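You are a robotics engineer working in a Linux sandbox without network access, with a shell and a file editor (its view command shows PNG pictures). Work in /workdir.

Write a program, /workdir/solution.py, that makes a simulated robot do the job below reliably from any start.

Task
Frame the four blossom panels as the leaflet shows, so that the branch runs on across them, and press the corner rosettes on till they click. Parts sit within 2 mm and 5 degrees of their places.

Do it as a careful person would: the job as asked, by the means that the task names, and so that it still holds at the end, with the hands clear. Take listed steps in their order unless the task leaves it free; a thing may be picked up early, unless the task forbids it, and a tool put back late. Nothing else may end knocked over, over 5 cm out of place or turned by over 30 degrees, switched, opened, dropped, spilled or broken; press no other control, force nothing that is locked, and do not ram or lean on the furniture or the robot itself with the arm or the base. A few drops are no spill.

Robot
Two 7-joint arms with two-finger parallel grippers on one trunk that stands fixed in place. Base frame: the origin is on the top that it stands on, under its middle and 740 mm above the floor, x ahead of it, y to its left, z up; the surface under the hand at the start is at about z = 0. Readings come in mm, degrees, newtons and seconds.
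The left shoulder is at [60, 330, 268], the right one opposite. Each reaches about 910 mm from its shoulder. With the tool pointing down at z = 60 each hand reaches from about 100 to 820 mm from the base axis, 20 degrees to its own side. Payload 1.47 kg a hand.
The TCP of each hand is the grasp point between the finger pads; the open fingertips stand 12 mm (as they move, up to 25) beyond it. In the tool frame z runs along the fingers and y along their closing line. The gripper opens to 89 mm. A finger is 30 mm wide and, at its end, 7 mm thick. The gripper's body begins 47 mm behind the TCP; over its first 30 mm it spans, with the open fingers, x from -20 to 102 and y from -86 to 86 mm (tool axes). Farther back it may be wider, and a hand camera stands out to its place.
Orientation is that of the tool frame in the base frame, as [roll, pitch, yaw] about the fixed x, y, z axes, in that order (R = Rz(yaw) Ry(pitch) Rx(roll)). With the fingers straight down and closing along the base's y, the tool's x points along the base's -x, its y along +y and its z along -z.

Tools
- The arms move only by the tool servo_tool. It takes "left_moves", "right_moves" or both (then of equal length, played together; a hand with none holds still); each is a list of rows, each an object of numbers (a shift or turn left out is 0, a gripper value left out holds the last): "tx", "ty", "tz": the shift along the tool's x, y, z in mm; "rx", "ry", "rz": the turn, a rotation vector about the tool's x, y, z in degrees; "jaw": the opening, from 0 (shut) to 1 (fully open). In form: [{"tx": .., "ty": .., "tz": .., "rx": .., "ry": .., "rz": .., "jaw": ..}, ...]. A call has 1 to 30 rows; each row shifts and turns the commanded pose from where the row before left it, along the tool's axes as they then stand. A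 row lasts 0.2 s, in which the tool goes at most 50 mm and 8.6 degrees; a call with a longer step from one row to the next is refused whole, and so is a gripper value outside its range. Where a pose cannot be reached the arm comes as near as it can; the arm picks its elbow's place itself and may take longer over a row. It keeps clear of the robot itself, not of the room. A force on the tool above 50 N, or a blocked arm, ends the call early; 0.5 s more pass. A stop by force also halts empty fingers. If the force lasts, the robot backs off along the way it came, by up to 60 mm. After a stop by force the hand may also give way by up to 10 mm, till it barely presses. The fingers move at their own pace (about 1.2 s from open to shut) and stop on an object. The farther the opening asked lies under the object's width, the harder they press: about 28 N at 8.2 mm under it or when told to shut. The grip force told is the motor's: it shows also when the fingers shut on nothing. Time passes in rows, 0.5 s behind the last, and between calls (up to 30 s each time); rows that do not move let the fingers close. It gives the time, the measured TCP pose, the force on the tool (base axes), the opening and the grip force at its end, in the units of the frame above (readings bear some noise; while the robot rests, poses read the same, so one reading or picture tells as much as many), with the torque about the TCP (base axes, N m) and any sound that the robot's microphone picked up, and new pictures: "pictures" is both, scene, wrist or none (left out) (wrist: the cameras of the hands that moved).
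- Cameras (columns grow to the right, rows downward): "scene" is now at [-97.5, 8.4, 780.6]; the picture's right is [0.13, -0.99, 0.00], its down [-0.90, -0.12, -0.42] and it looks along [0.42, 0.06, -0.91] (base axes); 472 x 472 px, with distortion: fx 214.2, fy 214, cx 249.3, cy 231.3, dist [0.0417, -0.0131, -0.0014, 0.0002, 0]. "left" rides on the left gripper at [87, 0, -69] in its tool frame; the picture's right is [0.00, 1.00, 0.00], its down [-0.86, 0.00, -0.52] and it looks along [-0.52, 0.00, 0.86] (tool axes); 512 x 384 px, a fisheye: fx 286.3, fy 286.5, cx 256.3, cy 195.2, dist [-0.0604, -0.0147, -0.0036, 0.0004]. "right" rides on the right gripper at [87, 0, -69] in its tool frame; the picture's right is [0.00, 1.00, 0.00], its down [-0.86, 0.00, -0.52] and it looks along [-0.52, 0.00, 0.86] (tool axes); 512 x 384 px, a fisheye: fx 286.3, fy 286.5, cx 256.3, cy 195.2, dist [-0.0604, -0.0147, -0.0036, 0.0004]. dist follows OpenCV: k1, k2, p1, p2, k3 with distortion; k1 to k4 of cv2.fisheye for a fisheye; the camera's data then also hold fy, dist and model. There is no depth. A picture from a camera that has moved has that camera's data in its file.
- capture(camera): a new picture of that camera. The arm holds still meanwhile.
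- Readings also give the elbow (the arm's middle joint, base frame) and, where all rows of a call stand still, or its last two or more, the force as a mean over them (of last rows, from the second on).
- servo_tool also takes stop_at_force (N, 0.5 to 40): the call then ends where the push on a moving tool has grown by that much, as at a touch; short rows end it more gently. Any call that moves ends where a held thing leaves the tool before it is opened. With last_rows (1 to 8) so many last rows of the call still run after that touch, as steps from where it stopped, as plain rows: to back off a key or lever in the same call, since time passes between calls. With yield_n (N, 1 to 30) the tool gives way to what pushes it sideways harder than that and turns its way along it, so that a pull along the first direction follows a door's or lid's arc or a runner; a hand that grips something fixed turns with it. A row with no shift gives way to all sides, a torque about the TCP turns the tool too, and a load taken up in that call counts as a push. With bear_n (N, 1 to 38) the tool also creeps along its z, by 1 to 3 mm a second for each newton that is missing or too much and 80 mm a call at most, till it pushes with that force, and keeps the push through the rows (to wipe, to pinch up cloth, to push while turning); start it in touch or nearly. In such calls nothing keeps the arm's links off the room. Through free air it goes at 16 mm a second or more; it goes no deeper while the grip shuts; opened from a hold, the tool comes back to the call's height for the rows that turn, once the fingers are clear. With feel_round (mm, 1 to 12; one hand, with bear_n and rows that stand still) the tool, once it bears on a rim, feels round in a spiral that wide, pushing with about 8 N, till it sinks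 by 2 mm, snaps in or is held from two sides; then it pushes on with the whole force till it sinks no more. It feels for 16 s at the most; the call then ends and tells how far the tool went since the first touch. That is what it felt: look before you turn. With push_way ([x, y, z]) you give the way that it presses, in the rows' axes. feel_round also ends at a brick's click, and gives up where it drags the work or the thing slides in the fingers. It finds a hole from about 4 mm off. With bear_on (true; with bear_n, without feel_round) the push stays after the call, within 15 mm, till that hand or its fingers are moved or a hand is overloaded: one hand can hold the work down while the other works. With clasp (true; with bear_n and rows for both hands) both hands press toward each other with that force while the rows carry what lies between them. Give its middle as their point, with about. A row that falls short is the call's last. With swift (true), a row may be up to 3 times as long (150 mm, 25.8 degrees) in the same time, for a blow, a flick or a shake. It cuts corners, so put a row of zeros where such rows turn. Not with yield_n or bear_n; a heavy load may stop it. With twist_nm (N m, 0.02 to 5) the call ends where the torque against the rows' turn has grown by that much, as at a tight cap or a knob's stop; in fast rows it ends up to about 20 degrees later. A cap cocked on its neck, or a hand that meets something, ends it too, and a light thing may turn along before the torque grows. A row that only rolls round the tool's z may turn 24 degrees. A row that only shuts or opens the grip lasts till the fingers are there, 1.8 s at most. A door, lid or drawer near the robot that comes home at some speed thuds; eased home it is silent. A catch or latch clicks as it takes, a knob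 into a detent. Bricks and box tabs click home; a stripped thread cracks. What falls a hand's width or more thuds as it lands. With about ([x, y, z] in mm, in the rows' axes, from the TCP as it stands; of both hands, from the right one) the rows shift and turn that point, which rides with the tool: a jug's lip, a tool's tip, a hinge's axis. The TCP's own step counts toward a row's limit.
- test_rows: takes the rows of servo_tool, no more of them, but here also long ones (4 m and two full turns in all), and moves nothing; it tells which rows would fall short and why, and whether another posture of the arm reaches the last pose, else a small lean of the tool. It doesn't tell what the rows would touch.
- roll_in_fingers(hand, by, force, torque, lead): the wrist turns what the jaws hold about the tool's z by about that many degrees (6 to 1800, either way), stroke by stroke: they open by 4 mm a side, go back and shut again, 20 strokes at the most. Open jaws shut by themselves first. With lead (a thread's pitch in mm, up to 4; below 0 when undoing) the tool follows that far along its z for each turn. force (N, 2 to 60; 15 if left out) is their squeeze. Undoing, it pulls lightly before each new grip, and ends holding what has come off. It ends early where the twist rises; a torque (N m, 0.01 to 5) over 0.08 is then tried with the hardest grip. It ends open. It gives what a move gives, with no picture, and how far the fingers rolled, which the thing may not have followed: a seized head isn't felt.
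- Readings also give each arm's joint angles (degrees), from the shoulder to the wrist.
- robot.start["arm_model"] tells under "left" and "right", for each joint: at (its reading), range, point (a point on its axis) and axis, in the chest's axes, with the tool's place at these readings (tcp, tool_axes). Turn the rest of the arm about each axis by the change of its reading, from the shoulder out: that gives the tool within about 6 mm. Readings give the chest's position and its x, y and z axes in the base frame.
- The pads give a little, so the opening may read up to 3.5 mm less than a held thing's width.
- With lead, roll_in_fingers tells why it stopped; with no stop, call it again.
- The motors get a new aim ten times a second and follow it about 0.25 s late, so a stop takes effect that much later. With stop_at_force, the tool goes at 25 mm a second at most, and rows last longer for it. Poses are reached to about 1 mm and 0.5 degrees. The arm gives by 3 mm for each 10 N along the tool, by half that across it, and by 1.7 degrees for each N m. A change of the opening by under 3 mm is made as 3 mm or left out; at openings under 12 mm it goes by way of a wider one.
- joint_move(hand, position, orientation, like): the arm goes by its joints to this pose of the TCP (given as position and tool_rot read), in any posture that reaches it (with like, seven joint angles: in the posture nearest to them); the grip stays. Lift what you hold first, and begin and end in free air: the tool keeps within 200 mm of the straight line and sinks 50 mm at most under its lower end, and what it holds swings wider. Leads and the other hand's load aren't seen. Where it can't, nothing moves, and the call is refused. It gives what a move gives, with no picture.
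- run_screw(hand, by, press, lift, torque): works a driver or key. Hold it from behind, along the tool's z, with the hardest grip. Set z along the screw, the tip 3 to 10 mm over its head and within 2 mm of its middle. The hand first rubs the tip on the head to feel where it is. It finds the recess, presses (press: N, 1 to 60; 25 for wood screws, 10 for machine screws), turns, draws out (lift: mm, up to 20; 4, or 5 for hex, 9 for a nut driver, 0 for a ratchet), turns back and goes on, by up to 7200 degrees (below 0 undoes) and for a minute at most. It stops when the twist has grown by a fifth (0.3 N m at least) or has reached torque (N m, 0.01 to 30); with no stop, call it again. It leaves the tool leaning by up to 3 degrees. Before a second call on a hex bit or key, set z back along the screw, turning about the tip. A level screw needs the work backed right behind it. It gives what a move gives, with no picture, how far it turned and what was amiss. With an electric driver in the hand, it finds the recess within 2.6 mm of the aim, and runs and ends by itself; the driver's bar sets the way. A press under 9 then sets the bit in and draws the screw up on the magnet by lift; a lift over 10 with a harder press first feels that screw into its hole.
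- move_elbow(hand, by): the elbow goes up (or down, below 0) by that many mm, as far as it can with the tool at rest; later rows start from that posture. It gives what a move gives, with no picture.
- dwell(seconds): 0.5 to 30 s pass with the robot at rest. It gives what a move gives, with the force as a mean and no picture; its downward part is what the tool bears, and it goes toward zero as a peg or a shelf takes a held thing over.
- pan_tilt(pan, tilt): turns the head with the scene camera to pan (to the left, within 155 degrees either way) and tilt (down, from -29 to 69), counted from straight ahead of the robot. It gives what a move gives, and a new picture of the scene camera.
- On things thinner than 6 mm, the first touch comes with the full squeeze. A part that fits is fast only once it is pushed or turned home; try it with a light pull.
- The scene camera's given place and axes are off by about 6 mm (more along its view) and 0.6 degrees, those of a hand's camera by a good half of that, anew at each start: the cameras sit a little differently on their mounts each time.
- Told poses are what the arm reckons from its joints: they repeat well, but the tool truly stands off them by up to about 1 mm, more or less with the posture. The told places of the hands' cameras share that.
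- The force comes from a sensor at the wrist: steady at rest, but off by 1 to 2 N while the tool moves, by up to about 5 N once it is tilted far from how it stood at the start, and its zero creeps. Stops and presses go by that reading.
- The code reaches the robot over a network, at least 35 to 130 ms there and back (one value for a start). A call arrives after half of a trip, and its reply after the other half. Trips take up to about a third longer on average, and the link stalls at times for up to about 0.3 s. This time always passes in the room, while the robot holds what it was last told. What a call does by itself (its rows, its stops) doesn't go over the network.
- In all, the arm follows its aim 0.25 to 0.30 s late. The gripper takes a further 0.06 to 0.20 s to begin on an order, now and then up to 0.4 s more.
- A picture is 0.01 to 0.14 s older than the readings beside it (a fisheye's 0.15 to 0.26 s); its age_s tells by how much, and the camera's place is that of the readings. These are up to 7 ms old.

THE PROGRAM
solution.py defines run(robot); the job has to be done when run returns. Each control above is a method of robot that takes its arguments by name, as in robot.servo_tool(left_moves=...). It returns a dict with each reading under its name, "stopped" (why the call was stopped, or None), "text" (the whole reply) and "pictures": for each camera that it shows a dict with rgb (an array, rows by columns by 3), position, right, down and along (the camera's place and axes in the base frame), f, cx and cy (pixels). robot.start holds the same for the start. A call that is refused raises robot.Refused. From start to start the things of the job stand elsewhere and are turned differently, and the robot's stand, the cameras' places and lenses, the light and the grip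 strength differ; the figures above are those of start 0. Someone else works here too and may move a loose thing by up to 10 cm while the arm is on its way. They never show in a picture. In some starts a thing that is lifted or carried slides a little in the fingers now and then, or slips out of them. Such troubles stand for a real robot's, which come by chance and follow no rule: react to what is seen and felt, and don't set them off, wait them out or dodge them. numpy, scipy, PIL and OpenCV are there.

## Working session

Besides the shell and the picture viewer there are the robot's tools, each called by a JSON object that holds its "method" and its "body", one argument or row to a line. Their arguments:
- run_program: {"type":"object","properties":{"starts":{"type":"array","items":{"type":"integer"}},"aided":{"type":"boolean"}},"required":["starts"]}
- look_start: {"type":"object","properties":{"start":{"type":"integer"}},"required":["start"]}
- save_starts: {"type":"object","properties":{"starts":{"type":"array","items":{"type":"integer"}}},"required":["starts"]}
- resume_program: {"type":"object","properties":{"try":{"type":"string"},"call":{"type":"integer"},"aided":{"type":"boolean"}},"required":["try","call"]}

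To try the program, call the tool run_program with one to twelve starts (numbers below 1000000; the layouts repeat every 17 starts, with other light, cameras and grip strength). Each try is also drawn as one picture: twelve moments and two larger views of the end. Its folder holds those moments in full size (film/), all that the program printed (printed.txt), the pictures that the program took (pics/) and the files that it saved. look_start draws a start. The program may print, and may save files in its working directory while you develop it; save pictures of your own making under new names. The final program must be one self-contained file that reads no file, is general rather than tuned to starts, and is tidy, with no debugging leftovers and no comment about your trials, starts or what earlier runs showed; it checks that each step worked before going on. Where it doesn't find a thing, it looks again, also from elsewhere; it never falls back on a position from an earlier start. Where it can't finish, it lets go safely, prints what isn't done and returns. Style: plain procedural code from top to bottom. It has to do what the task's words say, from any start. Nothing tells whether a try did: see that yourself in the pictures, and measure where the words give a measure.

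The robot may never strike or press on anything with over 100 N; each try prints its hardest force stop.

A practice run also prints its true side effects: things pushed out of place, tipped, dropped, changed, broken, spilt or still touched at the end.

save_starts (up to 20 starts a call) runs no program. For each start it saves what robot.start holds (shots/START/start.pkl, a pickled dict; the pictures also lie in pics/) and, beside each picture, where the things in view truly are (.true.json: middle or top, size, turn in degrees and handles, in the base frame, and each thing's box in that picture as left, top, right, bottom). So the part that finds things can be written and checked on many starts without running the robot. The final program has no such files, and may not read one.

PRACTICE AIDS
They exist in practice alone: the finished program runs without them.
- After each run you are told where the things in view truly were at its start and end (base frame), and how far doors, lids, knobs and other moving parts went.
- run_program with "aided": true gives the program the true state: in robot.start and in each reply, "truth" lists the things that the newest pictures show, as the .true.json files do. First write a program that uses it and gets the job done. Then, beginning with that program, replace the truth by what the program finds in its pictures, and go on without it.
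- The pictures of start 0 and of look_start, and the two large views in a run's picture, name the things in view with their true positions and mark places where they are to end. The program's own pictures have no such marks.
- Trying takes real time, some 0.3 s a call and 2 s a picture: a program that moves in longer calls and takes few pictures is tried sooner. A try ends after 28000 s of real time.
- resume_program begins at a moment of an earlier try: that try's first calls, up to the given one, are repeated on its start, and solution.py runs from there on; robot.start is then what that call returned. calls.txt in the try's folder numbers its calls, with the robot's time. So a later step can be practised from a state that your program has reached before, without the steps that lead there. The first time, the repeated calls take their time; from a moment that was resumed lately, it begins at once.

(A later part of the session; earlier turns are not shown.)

```bash
cd /workdir && cat src/f_job.py
```

```text
# ---------------------------------------------------------------- handling the parts

# How far a held part may have slid, in the tool's axes at the fingertips.
IN_FINGERS = np.array([6, 0.6, 3, 0.4, 5, 0.4])
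# How far a part may be from its seat once it is let go.
NEAR_SEAT = {"panel": np.array([2, 2, 2, 2, 1, 1]), "long": np.array([2, 2, 1, 0.3, 1, 1])}
NEAR_SEAT["short"] = NEAR_SEAT["long"]
# How high above its seat a part first meets the pocket's rim or the pegs' tips.
ENTRY = {"panel": 3, "long": 28, "short": 18, "rosette": 8}
# Tries beside the measured place: along the tool's x and across it. The far ones land on the rim.
SEARCH = [(0, 0), (0, 3), (0, 0), (1, 0), (-1, 0), (0, 1), (0, -1), (0, -3), (0, 0), (2.2, 0), (-2.2, 0), (0, 0)]


def underside(part, frame):
    """The corners of a part's underside, if it were at this pose."""
    length, width = SIZE[part.kind]
    return carried(frame, [(x * length / 2, y * width / 2, 0) for x in (-1, 1) for y in (-1, 1)])


def holds(hand):
    load = now.arms[hand].load
    return load is not None and abs(finger_gap(hand) - width_of(load)) < (9 if load.fallen else 4)


def see_held(hand):
    """Measures how the part sits in the fingers, looking farther afield if it has slid. Returns the view."""
    arm, view = now.arms[hand], look(hand)
    part = arm.load
    if not holds(hand):
        raise Trouble(f"the {part.kind} has slipped out of the fingers")
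    tips = view.tool @ pose(z=finger_length(view.gap) - 4)
    spread = IN_FINGERS * ([0.5, 1, 0.4, 1, 0.3, 1] if part.kind == "rosette" else 1)
    best, found = 0.5, None
    part.pose = view.tool @ arm.grip
    if visible_edges(view, part)[0].sum() < 16:
        return view
    for reach in (4, 12, 30):
        part.pose = view.tool @ arm.grip
        quality = fit(part, [view], spread, reach, tips)
        if quality > best:
            best, found = quality + 0.03, part.pose
        if best > 0.93:
            break
    if found is None:
        raise Trouble(f"the {part.kind} does not sit in the fingers as it should")
    part.pose, arm.grip = found, inv(view.tool) @ found
    return view


def see_board(view, reach):
    level = pose(*now.board.pose[:2, 3], yaw=yaw_of(now.board.pose))
    put_board(level)
    if fit(now.board, [view], BOARD_NEARBY, reach) < 0.4:
        put_board(level)
        raise Trouble("the board is not where it was")


def lies_as_planned(hand, part):
    """Measures a part on the table from close by. Tells whether it lies much as was thought."""
    planned, name, view = part.pose, part.name, look(hand)
    if fit_loose(part, [view], 10) < 0.5:
        now.arms[hand].tried.append(raised(view.tool, -HOVER))
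        raise Trouble(f"the {part.kind} is not where it was")
    if part.kind == "panel":
        name_panel(part, [view])
    change = step_between(planned, part.pose)
    return part.name == name and norm(change[:2]) < 5 and abs(change[5]) < 6


def take(part, plan):
    """Picks a part up. Returns False, with nothing touched, if the plan turns out not to suit."""
    hand, arm = plan.hand, now.arms[plan.hand]
    set_gap(hand, plan.gap)
    over_part = raised(part.pose, HOVER) @ plan.grasp
    arrived = roam(hand, over_part)
    if arrived:
        move(hand, over_part)
        if not part.astray and not lies_as_planned(hand, part):
            return False
    arm.tried += [part.pose @ plan.grasp, plan.target @ plan.grasp]
    now.daring += 2
    if not arrived or rehearse(hand, part, plan.grasp, plan.gap, plan.target):
        return False
    move(hand, raised(part.pose, HOVER - 15) @ plan.grasp)
    if lower(hand, HOVER - 15, 6) and tool_pose(hand)[2, 3] > (part.pose @ plan.grasp)[2, 3] + 3.5:
        raise Trouble(f"the fingers met something above the {part.kind}")
    set_gap(hand, 0)
    slid = step_between(part.pose @ plan.grasp, tool_pose(hand))
    arm.load, arm.grip = part, inv(plan.grasp @ from_step(slid * [1, 0, 1, 0, 1, 0]))
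    part.astray = True
    part.misses = 0 if holds(hand) else part.misses + 1
    if part.misses:
        raise Trouble(f"the fingers missed the {part.kind}")
    follow(hand, way_up(part, arm.aim))
    try:
        if not part.fallen:
            see_held(hand)
    except Trouble:
        if holds(hand):
            lower(hand, HOVER, 8)
            let_go(hand, 12)
        raise
    return True


def let_go(hand, extra):
    """Opens the fingers by a little and draws them straight up; from under a tumbled part, back first."""
    arm = now.arms[hand]
    part, arm.load = arm.load, None
    part.pose = tool_pose(hand) @ arm.grip
    set_gap(hand, width_of(part) + extra)
    if any(part.rest):
        move(hand, arm.aim @ pose(z=-30), 10)
    rise_to(hand, arm.aim[2, 3] + HOVER + 10)


def set_down(hand, spot):
    """Lays the held part on the table. One that had fallen has to be looked at again."""
    arm, part = now.arms[hand], now.arms[hand].load
    if not travel(hand, hover_over(spot) @ inv(arm.grip)):
        raise Trouble(f"no way to lay the {part.kind} down")
    move(hand, raised(spot, 25) @ inv(arm.grip), 15)
    lower(hand, 27, 8)
    let_go(hand, 12)
    part.pose, part.astray = pose(*part.pose[:2, 3], yaw=yaw_of(part.pose)), part.fallen


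def line_up(hand, goal):
    """Brings the held part to a pose as exactly as the joints allow."""
    arm = now.arms[hand]
    tool = goal @ inv(arm.grip)
    move(hand, tool, 10)
    for _ in range(4):
        miss = underside(arm.load, tool_pose(hand) @ arm.grip) - underside(arm.load, goal)
        if abs(miss[:, :2]).max() < 0.55:
            break
        move(hand, arm.aim @ from_step(0.6 * step_between(tool_pose(hand), tool)))


def off_seat(part, seat):
    """How far a part's corners are from their places: the most sideways, and the most upward."""
    miss = underside(part, inv(now.board.pose @ seat) @ part.pose) - underside(part, np.eye(4))
    return abs(miss[:, :2]).max(), miss[:, 2].max()


def slide_onto_pegs(hand, seat):
    """Lowers a moulding onto its pegs till the fingers are just above the panels.

    It is drawn outward and rocked in, one end after the other, so that the corner laps do not catch."""
    arm = now.arms[hand]
    if lower(hand, ENTRY[arm.load.kind] + 3 - 12.5, 8):
        return
    outward = 1.8 * np.sign(seat[:2, 1] @ seat[:2, 3])
    depth = lowest_fingertip(arm.aim, finger_gap(hand)) - 28
    tilt = np.degrees(depth / (SIZE[arm.load.kind][0] - 48))
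    path = [arm.aim]
    for along, share, pitch in ((-2, 0, 0), (-2, 0.5, tilt), (2, 0.5, tilt), (2, 1, 0), (0, 1, 0)):
        goal = arm.aim @ arm.grip @ pose(along, outward, -share * depth, pitch=pitch)
        path += line(path[-1], goal @ inv(arm.grip), 1.5)
    feel(hand, path[1:], 15)


def insert(hand, seat):
    """Brings the held part over its seat and lets it in, trying again where it catches.

    A pocket is so shallow that, in doubt, a panel counts as in only if it lies lower than it did on the rim."""
    arm, part = now.arms[hand], now.arms[hand].load
    if not travel(hand, hover_over(now.board.pose @ seat) @ inv(arm.grip)):
        raise Trouble(f"no way to the {part.kind}'s seat")
    for _ in range(3):
        grip = arm.grip
        see_board(see_held(hand), 12)
        if norm(step_between(grip, arm.grip)[3:]) < 2 or part.kind == "rosette":
            break
        move(hand, hover_over(now.board.pose @ seat) @ inv(arm.grip), 12)
    above = raised(seat, ENTRY[part.kind] + 3)
    move(hand, now.board.pose @ raised(above, 2) @ inv(arm.grip), 12)
    low_enough = {"panel": 1.1, "long": 15, "short": 9, "rosette": 5.5}[part.kind]
    seated_height = (now.board.pose @ seat @ inv(arm.grip))[2, 3]
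    for along, across in SEARCH:
        see_board(see_held(hand), 6)
        aside = unit(arm.aim[:3, :2].T * [1, 1, 0]).T @ (along, across)
        line_up(hand, pose(*aside) @ now.board.pose @ above)
        if part.kind in ("long", "short"):
            slide_onto_pegs(hand, seat)
        else:
            lower(hand, ENTRY[part.kind] + 3 + (2.5 if part.kind == "panel" else -1), 7)
        see_board(see_held(hand), 10)
        sideways, upward = off_seat(part, seat)
        if part.kind == "panel":
            upward = max(upward - 2.2, tool_pose(hand)[2, 3] - seated_height)
        if sideways < (2.2 if part.kind == "panel" else 5) and upward < low_enough:
            let_go(hand, 7)
            return
        if part.kind == "panel":
            low_enough = np.clip(upward - 2.2, low_enough, 3.2)
        rise_to(hand, (now.board.pose @ raised(above, 2) @ inv(arm.grip))[2, 3])
    raise Trouble(f"the {part.kind} will not go in")


def press(point, force):
    """Presses on a point of the board with shut fingers. Returns the height reached and what was heard."""
    tips = (now.board.pose @ pose(*point))[:3, 3]
    options = []
    for hand, lean in product(HANDS, (0, 10, -10, 20, -20)):
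        for yaw in (yaw_of(now.arms[hand].aim), *range(0, 360, 30)):
            tool = pose(*tips, yaw=yaw, pitch=-lean) @ FINGERS_DOWN @ pose(z=-finger_length(0))
            cost = strain(hand, tool) + abs(lean) / 3 + norm(step_between(now.arms[hand].aim, tool)) / 150
            if np.isfinite(cost) and clearance(hand, [tool], hand_balls(0)) > 4:
                options.append((cost, hand, tool))
    for _, hand, tool in sorted(options, key=lambda option: option[0]):
        park(OTHER[hand])
        set_gap(hand, 0)
        if roam(hand, raised(tool, 25)) and in_reach(hand, [[tool]]):
            break
    else:
        raise Trouble("no way to press there")
    move(hand, raised(tool, 12))
    lower(hand, 43, force)
    height, heard = tool_pose(hand)[2, 3] + point[2] - tool[2, 3], now.read.get("heard") or ""
    rise_to(hand, tool[2, 3] + 40)
    return height, heard


def lies_in_seat(part, seat, views):
    """Tells whether these pictures show a part lying in its seat."""
    before = part.pose
    part.seat, part.pose = seat, now.board.pose @ seat
    quality = fit(part, views, NEAR_SEAT[part.kind], 8)
    sideways, upward = off_seat(part, seat)
    part.seat, part.pose = None, before
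    return quality > 0.4 and (sideways < 2 and upward < 3.2 if part.kind == "panel" else sideways < 4.5 and upward < 6)


def press_on(seat):
    """Presses a rosette till it clicks; one that is home already shows by its height."""
    for force in (33, 40):
        height, heard = press((*seat[:2, 3], ROSETTE_TOP), force)
        if abs(height - ROSETTE_TOP) > 3.5:
            raise Trouble("the rosette is not on its peg")
        if "snap" in heard:
            return
    if height > ROSETTE_TOP + 1.6:
        raise Trouble("the rosette will not click")


def finish(part, seat, views):
    """Makes sure that a part which has been let go is home in this seat."""
    if part.kind == "rosette":
        press_on(seat)
    elif not lies_in_seat(part, seat, views):
        raise Trouble(f"the {part.kind} does not lie in its seat")
    part.seat, part.pose, part.astray = seat, now.board.pose @ seat, False


def fit_part(part, hand, seat):
    """Puts the held part into its seat and makes sure of it."""
    insert(hand, seat)
    part.pose, view = now.board.pose @ seat, look(hand)
    see_board(view, 10)
    finish(part, seat, [view])


def advance(kind):
    """Brings one part of this kind to its seat or to a handier spot. A part that lies astray goes first.

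    Where there is no way with the usual margin round the hand, it dares a few mm less."""
    for hand in HANDS:
        straighten(hand)
    loose = [part for part in loose_parts() if part.kind == kind and free_seats(part)]
    loose.sort(key=lambda part: min(norm(part.pose[:2, 3] - arm.aim[:2, 3]) for arm in now.arms.values()))
    for daring, part in product((0, 7), strays() or loose):
        now.daring = daring
        plan = plan_for(part)
        if plan is None:
            continue
        if take(part, plan):
            if plan.seat is None:
                set_down(plan.hand, plan.target)
            else:
                fit_part(part, plan.hand, plan.seat)
        return
    raise Trouble(f"no {kind} found that a hand can take")


def put_aside(hand):
    """Lays the held part on the handiest free spot or, with no way to one, on what is under it."""
    arm = now.arms[hand]
    rise_to(hand, (hover_over(arm.aim @ arm.grip) @ inv(arm.grip))[2, 3] + 50)
    spots = free_spots(arm.load)[0]
    tools = spots @ inv(arm.grip)
    order = np.argsort(strain(hand, tools) + norm(tools[:, :3] - arm.aim[:3], axis=(1, 2)) / 200)
    for spot in spots[order[:40]]:
        if travel(hand, hover_over(spot) @ inv(arm.grip)):
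            set_down(hand, spot)
            return
    with suppress(Trouble):
        lower(hand, (arm.aim @ arm.grip)[2, 3] + 2, 5)
    let_go(hand, 8)


def free_hands():
    """Lays down what is held, notes where something has slipped out, and lifts the hands clear."""
    for hand, arm in now.arms.items():
        if holds(hand):
            put_aside(hand)
        elif arm.load is not None:
            let_go(hand, 12)
        rise_to(hand, 100)


# ---------------------------------------------------------------- the job

MOST_STEPS, MOST_TROUBLES = 100, 14


def survey(shift):
    """Pictures of the whole table from above, taken all round each arm's foot."""
    views = []
    for hand in sorted(HANDS, key=lambda hand: now.arms[hand].parked):
        park(OTHER[hand])
        set_gap(hand, 89)
        out = OUTWARD[hand]
        for bearing in (-70, -35, 0, 35, 70):
            for radius in (400 + 3 * shift, 270):
                if roam(hand, from_polar(hand, [radius, out * (bearing + shift), SURVEY_HEIGHT, -out * 90, -28, 0])):
                    views.append(look(hand))
                    break
    if not views:
        raise Trouble("no way to look at the table")
    return views


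def close_views(place, shift):
    """Close pictures of a place with each camera, the wrist turned three ways."""
    views = []
    for hand in sorted(HANDS, key=lambda hand: now.arms[hand].parked):
        radius, bearing = to_polar(hand, place)[:2]
        park(OTHER[hand])
        set_gap(hand, 89)
        for turn in (-110, 0, 110):
            for nearer, height in ((0, 140), (60, 200), (120, 260)):
                reach = np.clip(radius - nearer, 290, 620)
                if roam(hand, from_polar(hand, [reach, bearing, height, turn + 2 * shift, 0, 0])):
                    views.append(look(hand))
                    break
    return views


def seek(part, place, shift, least):
    """Looks round a place for a part that lies astray. Returns how plainly it shows; 0 if not at all."""
    views = close_views(place, shift)
    if not views:
        return 0
    put_board(pose(*now.board.pose[:2, 3], yaw=yaw_of(now.board.pose)))
    fit(now.board, views, BOARD_NEARBY, 12)
    evidence = locate(part, place, views, 55 + 3 * abs(shift), least)
    seats = [seat for seat in free_seats(part) if norm((now.board.pose @ seat - part.pose)[:3, 3]) < 8]
    if evidence and seats and not any(part.rest):
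        with suppress(Trouble):
            finish(part, seats[0], views_of(part, views, 3))
    return evidence


def find_stray(part, shift):
    """Looks for a part near where it left the fingers or else farther off. Returns how plainly it shows."""
    evidence = seek(part, part.pose, shift, 0.015)
    if part.astray and evidence < 0.25:
        place = stray_gold(part, survey(shift))
        if place is not None:
            evidence = max(evidence, seek(part, place, shift, max(evidence, 0.015)))
    return evidence


def lies_flat(part):
    return not any(part.rest) and underside(part, part.pose)[:, 2].max() < 7


def is_listed(part):
    """Whether a part that went astray is among those that were found afresh."""
    found = [other for other in now.parts if other.kind == part.kind]
    return len(found) == COUNT[part.kind] or any(norm((other.pose - part.pose)[:3, 3]) < 12 for other in found)


def set_up(robot):
    now.robot, now.read = robot, robot.start
    now.leaflet, now.board, now.parts, now.calibrated, now.daring = None, None, [], False, 0
    now.arms = {hand: set_up_arm(hand) for hand in HANDS}


def find_room():
    """Finds the table and with it the walls, turning the head if need be. Tells whether it did."""
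    for pan in (None, 20, -20):
        if pan is not None:
            now.read = now.robot.pan_tilt(pan=pan, tilt=60)
        now.table, now.table_size = find_table(now.read["pictures"]["scene"])
        if min(now.table_size) > 2 * SIZE["board"][0]:
            now.tall = room_solids()
            return True
    return False


def take_stock(attempt):
    """Frees the hands and finds the board and the parts afresh, each time from somewhat other places.

    A part that went astray is sought first, unless the fingers keep missing it where it seems to be."""
    shift = (0, 12, -12)[attempt % 3]
    free_hands()
    now.daring, lost = 0, next(iter(strays()), None)
    evidence = find_stray(lost, shift) if lost and lost.misses < 2 else 0
    if evidence > 0.15 and not lies_flat(lost):
        return
    views = survey(shift)
    find_board(views)
    if not now.calibrated:
        calibrate(views + close_views(now.board.pose, shift))
        now.calibrated = True
    find_parts(views)
    if lost and not is_listed(lost):
        lost.misses = 0
        now.parts.append(lost)
        if not evidence:
            raise Trouble(f"the {lost.kind} that fell is not to be seen")


def unfinished():
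    """The kinds of part that are not all in place, in the leaflet's order."""
    return [kind for kind, count in COUNT.items() if len(seated(kind)) < count]


def run(robot):
    set_up(robot)
    if not find_room():
        print("Not done: the table is not to be seen, so nothing was touched.")
        return
    troubles, known = 0, False
    for _ in range(MOST_STEPS):
        if not unfinished() or troubles > MOST_TROUBLES:
            break
        try:
            if known:
                advance(unfinished()[0])
                known = not strays()
            else:
                take_stock(troubles)
                known = True
        except (Trouble, robot.Refused) as trouble:
            print("Trouble:", trouble)
            troubles, known = troubles + 1, False
    with suppress(Trouble, robot.Refused):
        free_hands()
        for hand in HANDS:
            park(hand)
    for kind in unfinished():
        print(f"Not done: {COUNT[kind] - len(seated(kind))} of {COUNT[kind]} {kind} parts are not in place.")
```

```bash
cd /workdir && cat src/d_arm.py && cat dev/mc.py
```

```text
# ---------------------------------------------------------------- the arms and the room round them

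FINGERS_DOWN = pose(roll=180)
SURVEY_HEIGHT = 330
POST = [(octagon(46), 0, 55), (oblong(-30, 70, -29, 29), 55, 108)]
# A load is filled out with balls of this radius, and catches on an arm's foot within this much of its axis.
LOAD_RADIUS, FOOT_RADIUS = 15, 72


def finger_length(gap):
    """How far the fingertips stand beyond the TCP at this opening."""
    return np.interp(gap, [0, 24, 36, 46.5, 67, 89], [24.4, 25.2, 24.6, 23.3, 19.5, 12.3])


def hand_balls(gap):
    """Balls (x, y, z, radius) in the tool frame that fill out the hand."""
    balls = [(0, 0, -132, 54), (0, 0, -180, 48), (0, 0, -235, 50), (90, 0, -72, 27), (58, 0, -98, 28)]
    for side in (-1, 1):
        balls += [(x, side * (gap / 2 + 4), finger_length(gap) - 7, 7) for x in (-9, 9)]
        balls += [(0, side * (gap / 2 + 6), -15, 17), (0, side * (35 + 0.35 * gap), -60, 20), (0, side * 18, -64, 22)]
        balls += [(x, side * 26, -94, 26) for x in (-15, 15)]
    return np.array(balls, float)


def load_balls(kind, grip):
    """Balls in the tool frame that fill out a part held with this grip."""
    length, width = SIZE[kind]
    along = np.linspace(10 - length / 2, length / 2 - 10, length // 20 + 1)
    centres = carried(grip, [(x, y, 10) for x in along for y in {12 - width / 2, width / 2 - 12}])
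    return np.c_[centres, np.full(len(centres), LOAD_RADIUS)]


def set_up_arm(hand):
    model = now.robot.start["arm_model"][hand]
    chest = np.array(now.read["chest position"], float)
    points, axes = np.array(model["point"]) + chest, unit(np.array(model["axis"], float))
    twists = np.zeros((7, 4, 4))
    twists[:, :3, :3] = np.cross(np.eye(3), axes[:, None])
    twists[:, :3, 3] = np.cross(points, axes)
    home = np.eye(4)
    home[:3, :3] = Rotation.from_matrix(np.array(model["tool_axes"]).T).as_matrix()
    home[:3, 3] = model["tcp"] + chest
    return SimpleNamespace(
        points=points, axes=axes, twists=twists, home=home, zero=np.array(model["at"]),
        limits=np.array(model["range"]), foot=points[0, :2], aim=tool_pose(hand),
        mount=CAMERA_MOUNT, table_tint=table_tint(now.robot.start["pictures"][hand]),
        parked=False, load=None, grip=None, tried=[])


def arm_at(hand, joints):
    """The tool's pose and the joints' points and axes at these joint angles."""
    arm = now.arms[hand]
    turn = np.radians(joints - arm.zero)[:, None, None]
    frames = np.eye(4) + np.sin(turn) * arm.twists + (1 - np.cos(turn)) * (arm.twists @ arm.twists)
    for i in range(1, 7):
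        frames[i] = frames[i - 1] @ frames[i]
    points = np.einsum("nij,nj->ni", frames[:, :3, :3], arm.points) + frames[:, :3, 3]
    return frames[6] @ arm.home, points, np.einsum("nij,nj->ni", frames[:, :3, :3], arm.axes)


def joints_along(hand, joints, path, spare=0, free=np.ones(7)):
    """The angles with which the free joints would follow a path, or None where they could not."""
    limits, track = now.arms[hand].limits, []
    for goal in path:
        for _ in range(8):
            tool, points, axes = arm_at(hand, joints)
            turn = cv2.Rodrigues(goal[:3, :3] @ tool[:3, :3].T)[0].ravel()
            error = np.r_[(goal[:3, 3] - tool[:3, 3]) / 300, turn]
            if norm(error) < 0.004:
                break
            rates = np.c_[np.cross(axes, tool[:3, 3] - points) / 300, axes] * free[:, None]
            joints = joints + np.degrees(rates @ np.linalg.solve(rates.T @ rates + 1e-3 * np.eye(6), error))
        else:
            return None
        stretched = joints[3] < 25 + spare or abs(joints[5]) < 12 + spare
        if stretched or min((joints - limits[:, 0]).min(), (limits[:, 1] - joints).min()) < 3 + spare:
            return None
        track.append(joints)
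    return track


def link_balls(hand, joints):
    """Balls in the base frame that fill out the arm from above the shoulder to the wrist."""
    shoulder, elbow, wrist, flange = arm_at(hand, joints)[1][[1, 3, 5, 6]]
    centres = [shoulder + (elbow - shoulder) * s for s in (0.7, 1)]
    centres += [elbow + (wrist - elbow) * s for s in (0.2, 0.4, 0.6, 0.8, 1)] + [flange]
    return np.c_[centres, [60, 80, 80, 70, 60, 60, 60, 50]]


def balls_at(frame, balls):
    return np.c_[carried(frame, balls[:, :3]), balls[:, 3]]


def room_solids():
    """The walls round the table, taken a little nearer than they seem, and the robot's own stand."""
    x, y = np.array(now.table_size) / 2
    walls = [oblong(-3000, 3000, y - 12, 3000)] + [oblong(s * (x + 250), s * 3000, -3000, 3000) for s in (-1, 1)]
    solids = [solids_at(now.table, [(wall, -1000, 2000) for wall in walls]), solids_at(np.eye(4), POST),
              solids_at(pose(4, pitch=-7.5), [(octagon(28), 100, 900)])]
    solids += [solids_at(pose(*arm.foot), [(octagon(68), 0, 13), (octagon(51), 0, 320)]) for arm in now.arms.values()]
    return np.vstack(solids)


def leaflet_solid(frame):
    length, depth = SIZE["leaflet"]
    gable = [(-depth / 2, 0), (depth / 2, 0), (4, LEAFLET_HEIGHT), (-4, LEAFLET_HEIGHT)]
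    return solids_at(frame @ pose(yaw=90, roll=90), [(gable, -length / 2, length / 2)])


def clearance(hand, path, balls, track=None, other_arm=True):
    """The least gap on a path to what stands fixed; given the joints' track, also that of the arm's links."""
    links = np.reshape([link_balls(hand, joints) for joints in track or []], (-1, 4))
    own = np.vstack([balls_at(tool, balls) for tool in path] + [links])
    load, other = own[own[:, 3] == LOAD_RADIUS], OTHER[hand]
    theirs = np.array([[*now.arms[other].foot, 268, 128]])
    if track and other_arm:
        theirs = np.vstack([theirs, link_balls(other, joint_angles(other)), balls_at(tool_pose(other), hand_balls(89))])
    gaps = [(norm(own[:, None, :3] - theirs[:, :3], axis=2) - theirs[:, 3]).min(1) - own[:, 3],
            distance_to(now.tall, own[:, :3]) - own[:, 3], links[:, 2] - links[:, 3] - FRAME_TOP]
    gaps += [norm(load[:, :2] - arm.foot, axis=1) - FOOT_RADIUS - LOAD_RADIUS for arm in now.arms.values()]
    return np.concatenate(gaps).min() + now.daring


def to_polar(hand, tool):
    """A tool pose as seen from the arm's foot: radius, bearing, height, wrist turn, pitch, roll."""
    x, y = tool[:2, 3] - now.arms[hand].foot
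    bearing = np.degrees(np.arctan2(y, x))
    roll, pitch, yaw = Rotation.from_matrix((tool @ FINGERS_DOWN)[:3, :3]).as_euler("xyz", degrees=True)
    return np.array([np.hypot(x, y), bearing, tool[2, 3], wrapped(yaw - bearing), pitch, roll])


def from_polar(hand, polar):
    radius, bearing, height, turn, pitch, roll = polar
    x, y = now.arms[hand].foot + radius * np.array([np.cos(np.radians(bearing)), np.sin(np.radians(bearing))])
    return pose(x, y, height, bearing + turn, pitch, roll) @ FINGERS_DOWN


def line(start, end, stride=35):
    """The poses on the straight way to `end`, one for each row."""
    step = step_between(start, end)
    count = int(max(norm(step[:3]) / stride, norm(step[3:]) / 7)) + 1
    return [start @ from_step(step * i / count) for i in range(1, count + 1)]


def arc(hand, start, end):
    """The poses on the way round the arm's foot between two polar poses, one for each row."""
    radius, bearing, height, turn, pitch, roll = end - start
    length = norm([radius, np.radians(bearing) * max(start[0], end[0]), height])
    count = int(max(length / 40, (np.hypot(bearing + turn, pitch) + abs(roll)) / 8)) + 1
    return [from_polar(hand, start + (end - start) * i / count) for i in range(1, count + 1)]


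def upright(hand, tool):
    """The joint angles for a tool pose with the elbow straight up; None where there are none."""
    _, bearing, _, turn, _, _ = to_polar(hand, tool)
    joints = np.array([-OUTWARD[hand] * bearing, 0, 0, 130, 0, 50, OUTWARD[hand] * np.clip(turn, -160, 160)])
    track = joints_along(hand, joints, line(arm_at(hand, joints)[0], tool, 60), free=np.arange(7) != 2)
    return track and track[-1]


def lifted(polar, height):
    """A polar pose raised toward this height, as far as the arm's length allows."""
    ceiling = np.sqrt(max(675 ** 2 - polar[0] ** 2, 0))
    return np.r_[polar[:2], max(polar[2], min(height, ceiling)), polar[3:]]


def ways(hand, joints, start, end, loaded):
    """Ways from one pose to another, each a list of legs: up, across, down.

    The plainest come first, but a load is rather carried round a thing than over it."""
    first, last = to_polar(hand, start), to_polar(hand, end)
    wrist = OUTWARD[hand] * joints[6]
    first[3] = wrist + wrapped(first[3] - wrist)
    middle = (first[1] + last[1]) / 2
    turning_places = [None] + [(radius, bearing) for radius in (420, 320, 510, 245)
                               for bearing in (middle, first[1], last[1])]
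    top = max(first[2], last[2])
    choices = product(turning_places, dict.fromkeys((top, 0, max(top, 200), max(top, 380))))
    for place, height in sorted(choices, key=lambda choice: loaded * max(choice[1], top)):
        up, down = lifted(first, height), lifted(last, height)
        stops = [up, down]
        if place is not None:
            stops[1:1] = [np.r_[place, max(height, stop[2]), stop[3:]] for stop in (up, down)]
        across = [tool for a, b in zip(stops, stops[1:]) for tool in arc(hand, a, b)]
        rise = [arc(hand, first, up)] if up[2] > first[2] + 1 else []
        fall = [arc(hand, down, last)] if down[2] > last[2] + 1 else []
        yield rise + [across] + fall


def free_ways(hand, joints, start, end, balls, spare=0):
    """The ways that are free and in reach by the model, each with the joint angles at its end.

    With `spare`, they keep that many more mm from obstacles and degrees from the joints' limits."""
    if clearance(hand, [end], balls) < 1 + spare:
        return
    margin = min(16, clearance(hand, [start, end], balls) - 6) + spare
    link_margin = min(margin, min(2, clearance(hand, [start], balls, [joints]) - 6) + spare)
    tries = 0
    for legs in ways(hand, joints, start, end, LOAD_RADIUS in balls[:, 3]):
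        path = sum(legs, [])
        if clearance(hand, path, balls) < margin:
            continue
        track = joints_along(hand, joints, path, spare)
        if track is not None and clearance(hand, path, balls, track) >= link_margin:
            yield legs, track[-1]
        tries += 1
        if tries == (10 if spare else 30):
            return


# ---------------------------------------------------------------- moving

def tool_pose(hand):
    roll, pitch, yaw = now.read[hand + "_tool_rot"]
    return pose(*now.read[hand + "_position"], yaw, pitch, roll)


def joint_angles(hand):
    return np.array(now.read[hand + "_joint angles"], float)


def finger_gap(hand):
    return now.read[hand + "_finger_gap"]


def rows_for(start, path):
    names = ("tx", "ty", "tz", "rx", "ry", "rz")
    return [dict(zip(names, step_between(a, b).tolist())) for a, b in zip([start] + path, path)]


def servo(hand, rows, **options):
    now.read = now.robot.servo_tool(**{hand + "_moves": rows}, **options)


def in_reach(hand, legs):
    """Asks the robot whether it could follow these legs."""
    stride = -(-sum(map(len, legs)) // (30 - len(legs)))
    path = [tool for leg in legs for tool in leg[::-stride][::-1]]
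    rows = rows_for(now.arms[hand].aim, path)
    return "fall short" not in now.robot.test_rows(**{hand + "_moves": rows})["text"]


def follow(hand, path):
    """Moves the tool through free air along these poses. Where it falls short, its aim is what it reached."""
    arm = now.arms[hand]
    arm.parked = False
    for i in range(0, len(path), 30):
        piece = path[i:i + 30]
        servo(hand, rows_for(arm.aim, piece))
        miss = step_between(piece[-1], tool_pose(hand))
        short = norm(miss[:3]) > 5 or norm(miss[3:]) > 2
        arm.aim = tool_pose(hand) if short or now.read["stopped"] else piece[-1]
        if now.read["stopped"]:
            raise Trouble(now.read["stopped"])


def move(hand, goal, stride=35):
    follow(hand, line(now.arms[hand].aim, goal, stride))


def feel(hand, path, force):
    """Moves the tool gently along these poses till it meets this force. Tells whether it did."""
    arm = now.arms[hand]
    servo(hand, rows_for(arm.aim, path), stop_at_force=force)
    stopped = now.read["stopped"]
    arm.aim = tool_pose(hand) if stopped else path[-1]
    if stopped and "as was asked" not in stopped:
        raise Trouble(stopped)
    return bool(stopped)


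def lower(hand, by, force):
    """Lowers the tool till it has gone this far or meets this force. Tells whether it met it."""
    arm = now.arms[hand]
    start = arm.aim
    met = feel(hand, line(start, raised(start, -by), max(1.5, by / 29)), force)
    arm.aim = raised(start, arm.aim[2, 3] - start[2, 3])
    return met


def rise_to(hand, height):
    arm = now.arms[hand]
    if height > arm.aim[2, 3]:
        move(hand, raised(arm.aim, height - arm.aim[2, 3]), 15 if arm.load else 35)


def own_balls(hand):
    arm = now.arms[hand]
    balls = hand_balls(finger_gap(hand))
    return balls if arm.load is None else np.vstack([balls, load_balls(arm.load.kind, arm.grip)])


def travel(hand, goal):
    """Takes the tool to a pose round whatever is in the way. Tells whether it got there."""
    arm = now.arms[hand]
    for legs, _ in islice(free_ways(hand, joint_angles(hand), arm.aim, goal, own_balls(hand)), 8):
        if in_reach(hand, legs):
            for leg in legs:
                follow(hand, leg)
            arm.aim = arm.aim @ from_step(0.3 * step_between(arm.aim, tool_pose(hand)))
            return norm(step_between(goal, arm.aim)[:3]) < 10
    return False


def set_gap(hand, gap):
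    servo(hand, [{"jaw": float(np.clip(gap / 89, 0, 1))}])


def straighten(hand):
    """Undoes the twist that builds up in the arm, so that the elbow is up and no joint runs out."""
    joints = joint_angles(hand)
    flipped = abs(joints[4]) > 100
    if abs(joints[2]) < 20 and not flipped:
        return
    for lift in (0, 40, 90, 160):
        aim = raised(now.arms[hand].aim, lift)
        rise = joints_along(hand, joints, line(now.arms[hand].aim, aim)) if lift else [joints]
        goal = upright(hand, aim)
        if rise is None or goal is None or max(goal[3], abs(goal[6])) > 162:
            return
        if not flipped and (abs(goal[6] - rise[-1][6]) > 120 or lift > 90):
            return
        track = list(np.linspace(rise[-1], goal, 12))
        path = [arm_at(hand, between)[0] for between in track]
        if clearance(hand, path, own_balls(hand), track) > 8 and min(tool[2, 3] for tool in path) > 95:
            rise_to(hand, aim[2, 3])
            turn = Rotation.from_matrix(aim[:3, :3]).as_euler("xyz", degrees=True)
            with suppress(now.robot.Refused):
                now.read = now.robot.joint_move(
                    hand=hand, position=aim[:3, 3].tolist(), orientation=turn.tolist(), like=goal.tolist())
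            return


def roam(hand, goal):
    """Travels with an empty hand, and untwists the arm at both ends of the way."""
    straighten(hand)
    arrived = travel(hand, goal)
    straighten(hand)
    return arrived


def park(hand):
    """Folds an arm up on its own side, out of the other's way."""
    if now.arms[hand].parked:
        return
    daring, now.daring = now.daring, 0
    for bearing, radius in ((70, 270), (40, 260), (15, 260), (0, 260), (-20, 260)):
        if roam(hand, from_polar(hand, [radius, OUTWARD[hand] * bearing, SURVEY_HEIGHT, 0, 0, 0])):
            break
    now.arms[hand].parked, now.daring = True, daring
"""parts moved by up to 100 mm: is there still a plan?"""
from sim import *
import os
from multiprocessing import Pool
def free(p):
    L,W=SIZE[p.kind]; pts=carried(p.pose,[(x,y,8) for x in np.linspace(-L/2,L/2,12) for y in (-W/2,0,W/2)])
    loc=carried(inv(now.table),pts)[:,:2]
    return (abs(loc)<np.array(now.table_size)/2-10).all() and distance_to(low_things(p),pts).min()>4 and distance_to(now.tall[3:],pts).min()>10
def one(a):
    s,seed=a; rng=np.random.default_rng(seed*17+s); out=[]
    R=setup(s)
    for h in HANDS: rise_to(h,330)
    for h in HANDS: park(h)
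    for p in list(now.parts):
        P0=p.pose
        for k in range(20):
            a,d=rng.uniform(0,2*np.pi),rng.uniform(40,100); p.pose=pose(d*np.cos(a),d*np.sin(a))@P0
            if free(p): break
        else: p.pose=P0; continue
        keep=now.parts; order=list(COUNT)
        now.parts=[q for q in keep if order.index(q.kind)>=order.index(p.kind)]
        t=time.time(); P=p.pose
        for now.daring in (0,7):
            plan=plan_for(p)
            if plan: break
        out.append((s,p.name,P[:2,3].round().tolist(),round(yaw_of(P)),plan is not None,now.daring,round(time.time()-t),[to_polar(h,P@FINGERS_DOWN)[[0,3]].round().tolist() for h in HANDS]))
        now.parts=keep; p.pose=P0; now.daring=0
    return out
if __name__=='__main__':
    patch()
    R=sum(Pool(2).map(one,[(s,k) for s in range(17) for k in range(int(sys.argv[1]),int(sys.argv[2]))],1),[])
    print(len(R),'none',sum(not r[4] for r in R),'daring',sum(r[4] and r[5]>0 for r in R))
    for r in R:
        if not r[4]: print(*r)
    pickle.dump(R,open('/tmp/mc_%s.pkl'%sys.argv[1],'wb'))
```

```bash
cd /workdir && cat src/c_stray.py && cat src/z_dev.py && cat dev/res7793.py && cat dev/drop.py
```

```text
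# ---------------------------------------------------------------- finding a part that has fallen on something

# Pictures are laid out on a level sheet of cells round the place, at this height.
SHEET_HEIGHT, SHEET_CELL, SHEET_CELLS = 25, 2, 260
# The ways in which a part may come to rest, as pitch and roll; the first is upright.
RESTS = {"panel": [(0, 0), (0, 90), (0, -90), (180, 0)], "rosette": [(0, 0), (90, 0), (160, 0)],
         "long": [(0, 0), (0, 90), (0, -90), (0, 180)], "short": [(0, 0), (0, 90), (0, -90), (0, 180)]}


def width_of(part):
    """How wide a part is, as it lies."""
    return THICKNESS[part.kind] if abs(part.rest[1]) == 90 else SIZE[part.kind][1]


def first_met(part, eye, cells, hiding):
    """Along the rays through these cells: the height of the first thing other than the part, and if it is gold."""
    others = [other for other in now.parts if other is not part]
    gold = [solids_at(other.pose, PRISMS[other.kind]) for other in others]
    plain = [solids_at(other.pose, TRIM[other.name]) for other in others if other.name in TRIM]
    plain += [solids_at(now.board.pose, PRISMS["board"]), solids_at(pose(z=8), GROUND), *hiding]
    lengths = np.array([ray_lengths(solids, eye, cells - eye).min(-1) for solids in gold + plain])
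    return eye[2] + lengths.min(0) * (SHEET_HEIGHT - eye[2]), lengths.argmin(0) < len(gold)


def sheet_of(view, part, cells):
    """What a view shows on the sheet, and what it would show without the part.

    `shown` is 1 for gold, -1 for any other colour and 0 where that is unclear; `striped` is likewise."""
    eye, picture = camera_of(view)[:3, 3], smoothed(view.lens)
    pixels, seen = project(view.lens, camera_of(view), cells)
    seen &= ((cells > cells[0]) & (cells < cells[-1]))[:, :2].all(1)
    rgb = sample(picture, pixels)
    red, blue = np.moveaxis(tint_of(rgb) - now.arms[view.hand].table_tint, -1, 0)
    shown = np.clip(np.minimum(red - 0.2, -0.22 - blue) / 0.15, -1, 1)
    shown[np.where(shown > 0, rgb[..., 0] < 40, rgb[..., 0] > GLARE)] = 0
    shown[red > 1.1] = -1
    light = np.log(picture + 10)
    ripple = cv2.GaussianBlur(abs(light - cv2.GaussianBlur(light, (0, 0), 1.5)), (0, 0), 1.5)
    striped = np.minimum(sample(ripple, pixels)[..., 0] / 0.011 - 1, 1)
    hiding = solids_at(now.board.pose, PEGS), finger_solids(view), now.tall - (0, 0, 0, 6), now.leaflet - (0, 0, 0, 20)
    heights, gold = first_met(part, eye, cells, hiding)
    return SimpleNamespace(eye=eye, shown=shown, striped=striped, gold=gold, heights=np.where(seen, heights, np.inf))


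def skin(part):
    """Small patches of a part's surface: their places from its middle, and their normals times their areas."""
    size = np.array([*SIZE[part.kind], THICKNESS[part.kind]])
    counts = np.ceil(size / (size.prod() / 500) ** (1 / 3)).astype(int)
    cell, solids = size / counts, solids_at(pose(z=-size[2] / 2), PRISMS[part.kind])
    centres = (np.array(list(np.ndindex(*counts))) + 0.5) * cell - size / 2
    centres = centres[distance_to(solids, centres) < 0.1]
    patches = [(centre + way * cell / 2, way * cell.prod() / cell) for way in np.vstack([np.eye(3), -np.eye(3)])
               for centre in centres[distance_to(solids, centres + way * cell) > 0.1]]
    points, areas = np.moveaxis(patches, 1, 0)
    return points + np.random.default_rng(0).uniform(-0.5, 0.5, points.shape) * cell * (areas == 0), areas


def middle_height(part, turn):
    """How high a part's middle is when it rests on the table, turned like this."""
    return -carried(turn, skin(part)[0])[:, 2].min()


def jewel_redness(middle, views):
    """How red the pictures are where a rosette would have its jewel if its middle were at this pose."""
    points, redness = carried(middle, list(product((-2, 0, 2), (-2, 0, 2), (6, 8)))), 0
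    for view in views:
        pixels, seen = project(view.lens, camera_of(view), points)
        tint = sample(view.tint, pixels) - now.arms[view.hand].table_tint
        redness += seen @ np.maximum(tint.sum(1) - 0.5, 0)
    return redness


def locate(part, place, views, spread, least):
    """Finds how a part lies, on whatever it has come down on, by trying many poses about a place.

    The best pose is the lowest that accounts for where the pictures show gold and where they do not;
    the first rounds are lenient about the latter, so that a rough guess already does better than none.
    Returns how much it accounts for; if that is less than `least`, 0, and the part is left as it was."""
    span = (np.arange(SHEET_CELLS) - SHEET_CELLS / 2) * SHEET_CELL
    cells = np.array(list(product(place[0, 3] + span, place[1, 3] + span, [SHEET_HEIGHT])))
    ground = first_met(part, np.r_[place[:2, 3], 1e5], cells, [])[0]
    sheets = [sheet_of(view, part, cells) for view in views]
    body, areas = skin(part)
    underside = pose(z=-THICKNESS[part.kind] / 2)
    gold = distance_to(solids_at(underside, TRIM.get(part.name, [])), body) > 0
    fluted = distance_to(solids_at(underside, FLUTES.get(part.kind, [])), body) < 0

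    def cell_at(xy):
        return np.clip(np.rint((xy - cells[0, :2]) / SHEET_CELL), 0, SHEET_CELLS - 1).astype(int) @ (SHEET_CELLS, 1)

    def judge(poses, strictness):
        """Sets the poses onto what lies under them; gives what each explains and what share of it fits."""
        turns = Rotation.from_euler("xyz", poses[:, :2:-1], degrees=True).as_matrix().transpose(0, 2, 1)
        points = body @ turns + poses[:, None, :3]
        sunk = (ground[cell_at(points[..., :2])] + 0.5 - points[..., 2]).max(1)
        lift = np.clip(0, sunk, sunk + 12)
        poses[:, 2] += lift
        points[..., 2] += lift[:, None]
        gain, fitting, clear = 0, 0, 1
        for sheet in sheets:
            rays = points - sheet.eye
            at = cell_at(sheet.eye[:2] + rays[..., :2] * (SHEET_HEIGHT - sheet.eye[2]) / rays[..., 2:])
            facing = np.maximum(unit((turns @ (sheet.eye - poses[:, :3])[..., None])[..., 0]) @ areas.T, 0)
            shown = np.maximum(sheet.shown[at], -strictness) * (points[..., 2] > sheet.heights[at] - 1) * facing
            weight = (1.0 * gold - sheet.gold[at]) * (1 + 0.5 * fluted * sheet.striped[at])
            gain += (shown * weight).sum(1) / np.prod(SIZE[part.kind]) / len(sheets)
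            fitting, clear = fitting + np.maximum(shown * (2 * gold - 1), 0).sum(1), clear + abs(shown).sum(1)
        return gain, fitting / clear

    dice, found = np.random.default_rng(0), []
    for rest in RESTS[part.kind]:
        poses = np.r_[place[:2, 3], 0, yaw_of(place), rest] + dice.normal(size=(6000, 6)) * [1, 1, 0, 1, 0, 0] * spread
        poses[::2, 3] += 180
        for scale in np.geomspace(1.5, 0.08, 14):
            gain, share = np.hstack([judge(some, 0.3 / scale) for some in np.array_split(poses, 8)])
            merit = gain - 0.0005 * poses[:, 2] - abs(poses[:, 4:] - rest) @ (0.0005, 0.002) - 0.01 * any(rest)
            order = np.argsort(-merit)
            best = poses[order[0]]
            nudges = dice.normal((0, 0, -0.5, 0, 0, 0), 1, (960, 6)) * [5, 5, 6, 4, 4, 6]
            poses = poses[order[:60]].repeat(16, 0) + scale * nudges
            poses[0] = best
            poses[1::8, 3] += 180
            poses[:, 4:] = rest + np.clip(poses[:, 4:] - rest, -40, 40)
        if part.kind == "rosette" and rest == (0, 0):
            merit *= 1.25 if jewel_redness(pose(*best), views) > 5 else 0.75
        if part.kind == "rosette" and rest == (90, 0):
            best = max(best, best + (0, 0, 0, 180, 0, 0), key=lambda way: jewel_redness(pose(*way), views))
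        found.append((merit[order[0]], gain[order[0]], share[order[0]], rest, best))
    _, gain, share, rest, best = max(found, key=lambda result: result[0])
    if gain < least or share < 0.65:
        return 0
    tumble = pose(0, 0, 0, 0, *rest)
    part.pose = pose(*best) @ tumble.T @ pose(z=-middle_height(part, tumble))
    part.fallen, part.rest = True, rest
    if part.kind == "rosette" and any(rest):
        part.pose = pose(*best[:2], part.pose[2, 3] * (part.pose[2, 3] > 5), best[3])
    return gain


def stray_gold(part, views):
    """The place nearest to a part where gold plainly shows that no other thing accounts for; None if none does."""
    cells, gold, _ = table_maps(views)
    for other in now.parts + [now.board]:
        gold[covered(cells, other, 10) & (other is not part)] = 0
    gold = cv2.GaussianBlur(gold, (0, 0), 8 / CELL)
    places, gold = cells[gold > 0.25], gold[gold > 0.25]
    if not len(places):
        return None
    merit = np.minimum(gold, 0.5) - norm(places - part.pose[:3, 3], axis=1) / 2000
    return pose(*places[merit.argmax(), :2], yaw=yaw_of(part.pose))


# ======================= development logging (not part of the final program)
import pickle, time, traceback, copy
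_V, _LOG = [], []
def _say(*a):
    _LOG.append('%5.0f v%d ' % (now.read['clock'], len(_V) - 1) + ' '.join(str(x) for x in a))
def _r(x, n=1): return np.round(np.asarray(x, float), n).tolist()
def _wrap(name, after):
    f = globals()[name]
    def g(*a, **k):
        out = f(*a, **k); after(out, *a, **k); return out
    globals()[name] = g
def _state():
    return dict(board=now.board and now.board.pose.copy(), parts=[copy.copy(p) for p in now.parts], tall=now.tall, mounts={h: a.mount for h, a in now.arms.items()},
                grips={h: (a.grip, a.load and [p is a.load for p in now.parts].index(True)) for h, a in now.arms.items()})
_wrap('look', lambda v, h: _V.append(dict(hand=h, lens=v.lens, tool=v.tool, gap=v.gap, state=_state(), clock=now.read['clock'], read={k: x for k, x in now.read.items() if k != 'pictures'})))
_fit = fit
def fit(item, views, spread, reach=8, axes=None):
    p = item.pose; q = _fit(item, views, spread, reach, axes)
    if len(views) == 1: _say('   fit', item.name, 'q%.2f' % q, _r(step_between(p, item.pose)))
    return q
_wrap('calibrate', lambda o, v: _say('mounts', len(v), [_r(step_between(CAMERA_MOUNT, now.arms[h].mount), 2) for h in HANDS]))
_wrap('find_parts', lambda o, v: _say('parts', [(p.name, *_r(p.pose[:3, 3], 0), round(yaw_of(p.pose))) for p in now.parts if p.seat is None]))
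_wrap('plan_for', lambda p, part: _say('PLAN', part.name, _r(part.pose[:2, 3], 0), p and ('relay' if p.seat is None else 'direct', _r(p.cost), p.hand, 'gap', p.gap, 'shift', _r(norm(p.grasp[:2, 3]), 0), 'pick', _r(to_polar(p.hand, part.pose @ p.grasp)[:5], 0), 'put', _r(to_polar(p.hand, p.target @ p.grasp)[:5], 0))))
_wrap('off_seat', lambda o, part, seat: _say('  off_seat', part.name, _r(o), _r(step_between(now.board.pose @ seat, part.pose))))
_wrap('line_up', lambda o, h, goal: _say('  line_up', _r(step_between(goal, tool_pose(h) @ now.arms[h].grip), 2)))
_wrap('lower', lambda o, h, by, force: _say('  lower', _r(by), o, now.read[h + '_position'], 'F', now.read[h + '_ft_force'], now.read.get('heard', '')))
_wrap('press', lambda o, *a: _say('  press', o))
_wrap('fit_part', lambda o, part, *a: _say('DONE', part.name))
_wrap('locate', lambda o, p, pl, v, s, l: _say('LOCATE', p.name, _r(o, 2), p.rest, _r(p.pose[:3, 3]), _r(Rotation.from_matrix(p.pose[:3, :3]).as_euler('xyz', degrees=True)), len(v)))
_wrap('feel', lambda o, h, path, f: f == 15 and _say('  rock', o, now.read[h + '_position'], 'F', now.read[h + '_ft_force']))
_wrap('stray_gold', lambda o, *a: _say('GOLD', o is not None and _r(o[:2, 3])))
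_wrap('plan_for', lambda p, part: part.astray and _say('STRAY PLAN', part.name, p and (_r(p.cost), p.hand, 'gap', p.gap, 'grasp', _r(p.grasp[:3, 3], 0), 'pick', _r(to_polar(p.hand, part.pose @ p.grasp), 0), 'put', _r(to_polar(p.hand, p.target @ p.grasp), 0))))
MOST_TROUBLES = 9

_wrap('servo', lambda o, h, rows, **k: (now.read['stopped'] and 'as was asked' not in now.read['stopped'] or now.read.get('heard')) and _say('  !!', h, now.read['stopped'], now.read.get('heard'), now.read[h + '_position'], len(rows)))
_wrap('set_gap', lambda o, h, g: g == 0 and now.read[h + '_finger_gap'] > 5 and _say('  grip', h))
_wrap('travel', lambda o, h, g: o or _say('  no travel', h, _r(to_polar(h, g), 0)))
_re = straighten
def straighten(h):
    q = joint_angles(h); _re(h)
    if abs(q[2]) > 20: _say('  elbow', h, *q.round().astype(int), '->', *joint_angles(h).round().astype(int), _r(step_between(now.arms[h].aim, tool_pose(h))), now.read['stopped'] or '')
_T = Trouble.__init__
def _ti(self, *a): _T(self, *a); _say('TROUBLE', *a)
Trouble.__init__ = _ti
_run = run
class _Spy:
    def __init__(s, r): s._r = r
    def __getattr__(s, n): return getattr(s._r, n)
    def test_rows(s, **k):
        o = s._r.test_rows(**k)
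        if 'fall short' in o['text']: _say('  TEST', list(k), len(list(k.values())[0]), o['text'][:420].replace('\n', ' '))
        return o
def run(robot):
    robot = _Spy(robot)
    t = time.process_time()
    try: _run(robot)
    except Exception: _say(traceback.format_exc()); print(traceback.format_exc()[-700:])
    _say('END cpu %.0f' % (time.process_time() - t), {k: len(seated(k)) for k in COUNT}); print(_LOG[-1])
    open('log.txt', 'w').write('\n'.join(_LOG) + '\n')
    pickle.dump(dict(start=robot.start, views=_V), open('views.pkl', 'wb'))
_AM={'left': {'at': [41.03, 18.31, 5.81, 86.47, -1.86, 75.3, -132.99], 'range': [[-175.0, 175.0], [-116.0, 118.0], [-175.0, 175.0], [-3.0, 181.0], [-175.0, 175.0], [-95.0, 178.0], [-175.0, 175.0]], 'point': [[60.0, 330.0, 0.0], [60.0, 330.0, 0.0], [129.4, 269.6, 278.2], [163.3, 233.0, 261.8], [404.4, -22.0, 249.9], [404.4, -22.0, 249.9], [456.2, -77.7, 152.9]], 'axis': [[0.0, 0.0, -1.0], [0.6565, 0.7543, 0.0], [-0.237, 0.2062, -0.9494], [0.7256, 0.6874, -0.0318], [-0.6594, 0.7078, 0.2535], [0.7316, 0.6817, -0.0004], [0.0001, 0.0006, 1.0]], 'slides': [False, False, False, False, False, False, False], 'tcp': [456.2, -77.8, 3.1], 'tool_axes': [[-1.0, 0.0001, 0.0001], [0.0001, 1.0, -0.0006], [-0.0001, -0.0006, -1.0]]}, 'right': {'at': [-79.31, -15.48, -8.22, 116.91, -2.24, 78.46, 93.26], 'range': [[-175.0, 175.0], [-116.0, 118.0], [-175.0, 175.0], [-3.0, 181.0], [-175.0, 175.0], [-95.0, 178.0], [-175.0, 175.0]], 'point': [[60.0, -330.0, 0.0], [60.0, -330.0, 0.0], [45.5, -253.1, 282.4], [47.4, -303.7, 296.3], [64.1, -654.4, 303.5], [64.1, -654.4, 303.5], [68.3, -730.3, 206.4]], 'axis': [[0.0, 0.0, 1.0], [0.9827, 0.1854, 0.0], [-0.0495, 0.2623, 0.9637], [0.9981, 0.0482, 0.0382], [0.0549, -0.9782, -0.2005], [0.9984, 0.056, -0.0001],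 [-0.0001, 0.0005, -1.0]], 'slides': [False, False, False, False, False, False, False], 'tcp': [68.3, -730.2, 56.6], 'tool_axes': [[-1.0, 0.0009, 0.0001], [0.0009, 1.0, 0.0005], [-0.0001, 0.0005, -1.0]]}}
_TT={'left': [-0.22908678079942835, -0.23894420185456422], 'right': [-0.2218526994001948, -0.25203322342300627]}
_TB=([[2.220446049250313e-16, 1.0, 0.0, 352.5], [-1.0, 2.220446049250313e-16, -0.0, -97.5], [-0.0, 0.0, 1.0, 0.0], [0.0, 0.0, 0.0, 1.0]], (1295.0, 805.0))
_su=set_up
def set_up(robot):
    class P:
        start=dict(robot.start,arm_model=_AM,pictures={'left':'left','right':'right'})
        def __getattr__(s,n): return getattr(robot,n)
    globals()['table_tint']=lambda h: np.array(_TT[h])
    _su(P())
def find_room():
    now.table,now.table_size=np.array(_TB[0]),_TB[1]; now.tall=room_solids()
    take_stock(0)
    p=thing('panel',pose(280,-420,40,30),'blue'); p.astray=True
    now.parts=[q for q in now.parts if q.name!='blue']+[p]
    return True
_adv=advance
def advance(kind):
    if len(seated('panel'))>=4: raise SystemError('enough')
    _adv(kind)
MOST_TROUBLES = 30
_ins, _dropped = insert, {}
def insert(hand, seat):
    arm = now.arms[hand]; part = arm.load; n = len(seated(part.kind))
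    key = (part.kind, n)
    if key not in _dropped and key in DROPS:
        _dropped[key] = 1
        rng = np.random.default_rng(int(now.read['clock'] * 10))
        for _ in range(10):
            goal = pose(*rng.normal(0, 35, 2), rng.uniform(0, 20)) @ hover_over(now.board.pose @ pose(*seat[:2, 3] * -0.3) @ seat @ pose(yaw=rng.normal(0, 20))) @ inv(arm.grip)
            if travel(hand, goal):
                set_gap(hand, 89); servo(hand, [{}] * 3)
                raise Trouble('DROPPED ' + part.name)
    _ins(hand, seat)
DROPS = [('panel', 0), ('panel', 2), ('panel', 3), ('long', 0), ('long', 1), ('short', 0), ('short', 1), ('rosette', 0), ('rosette', 1), ('rosette', 3)]
```

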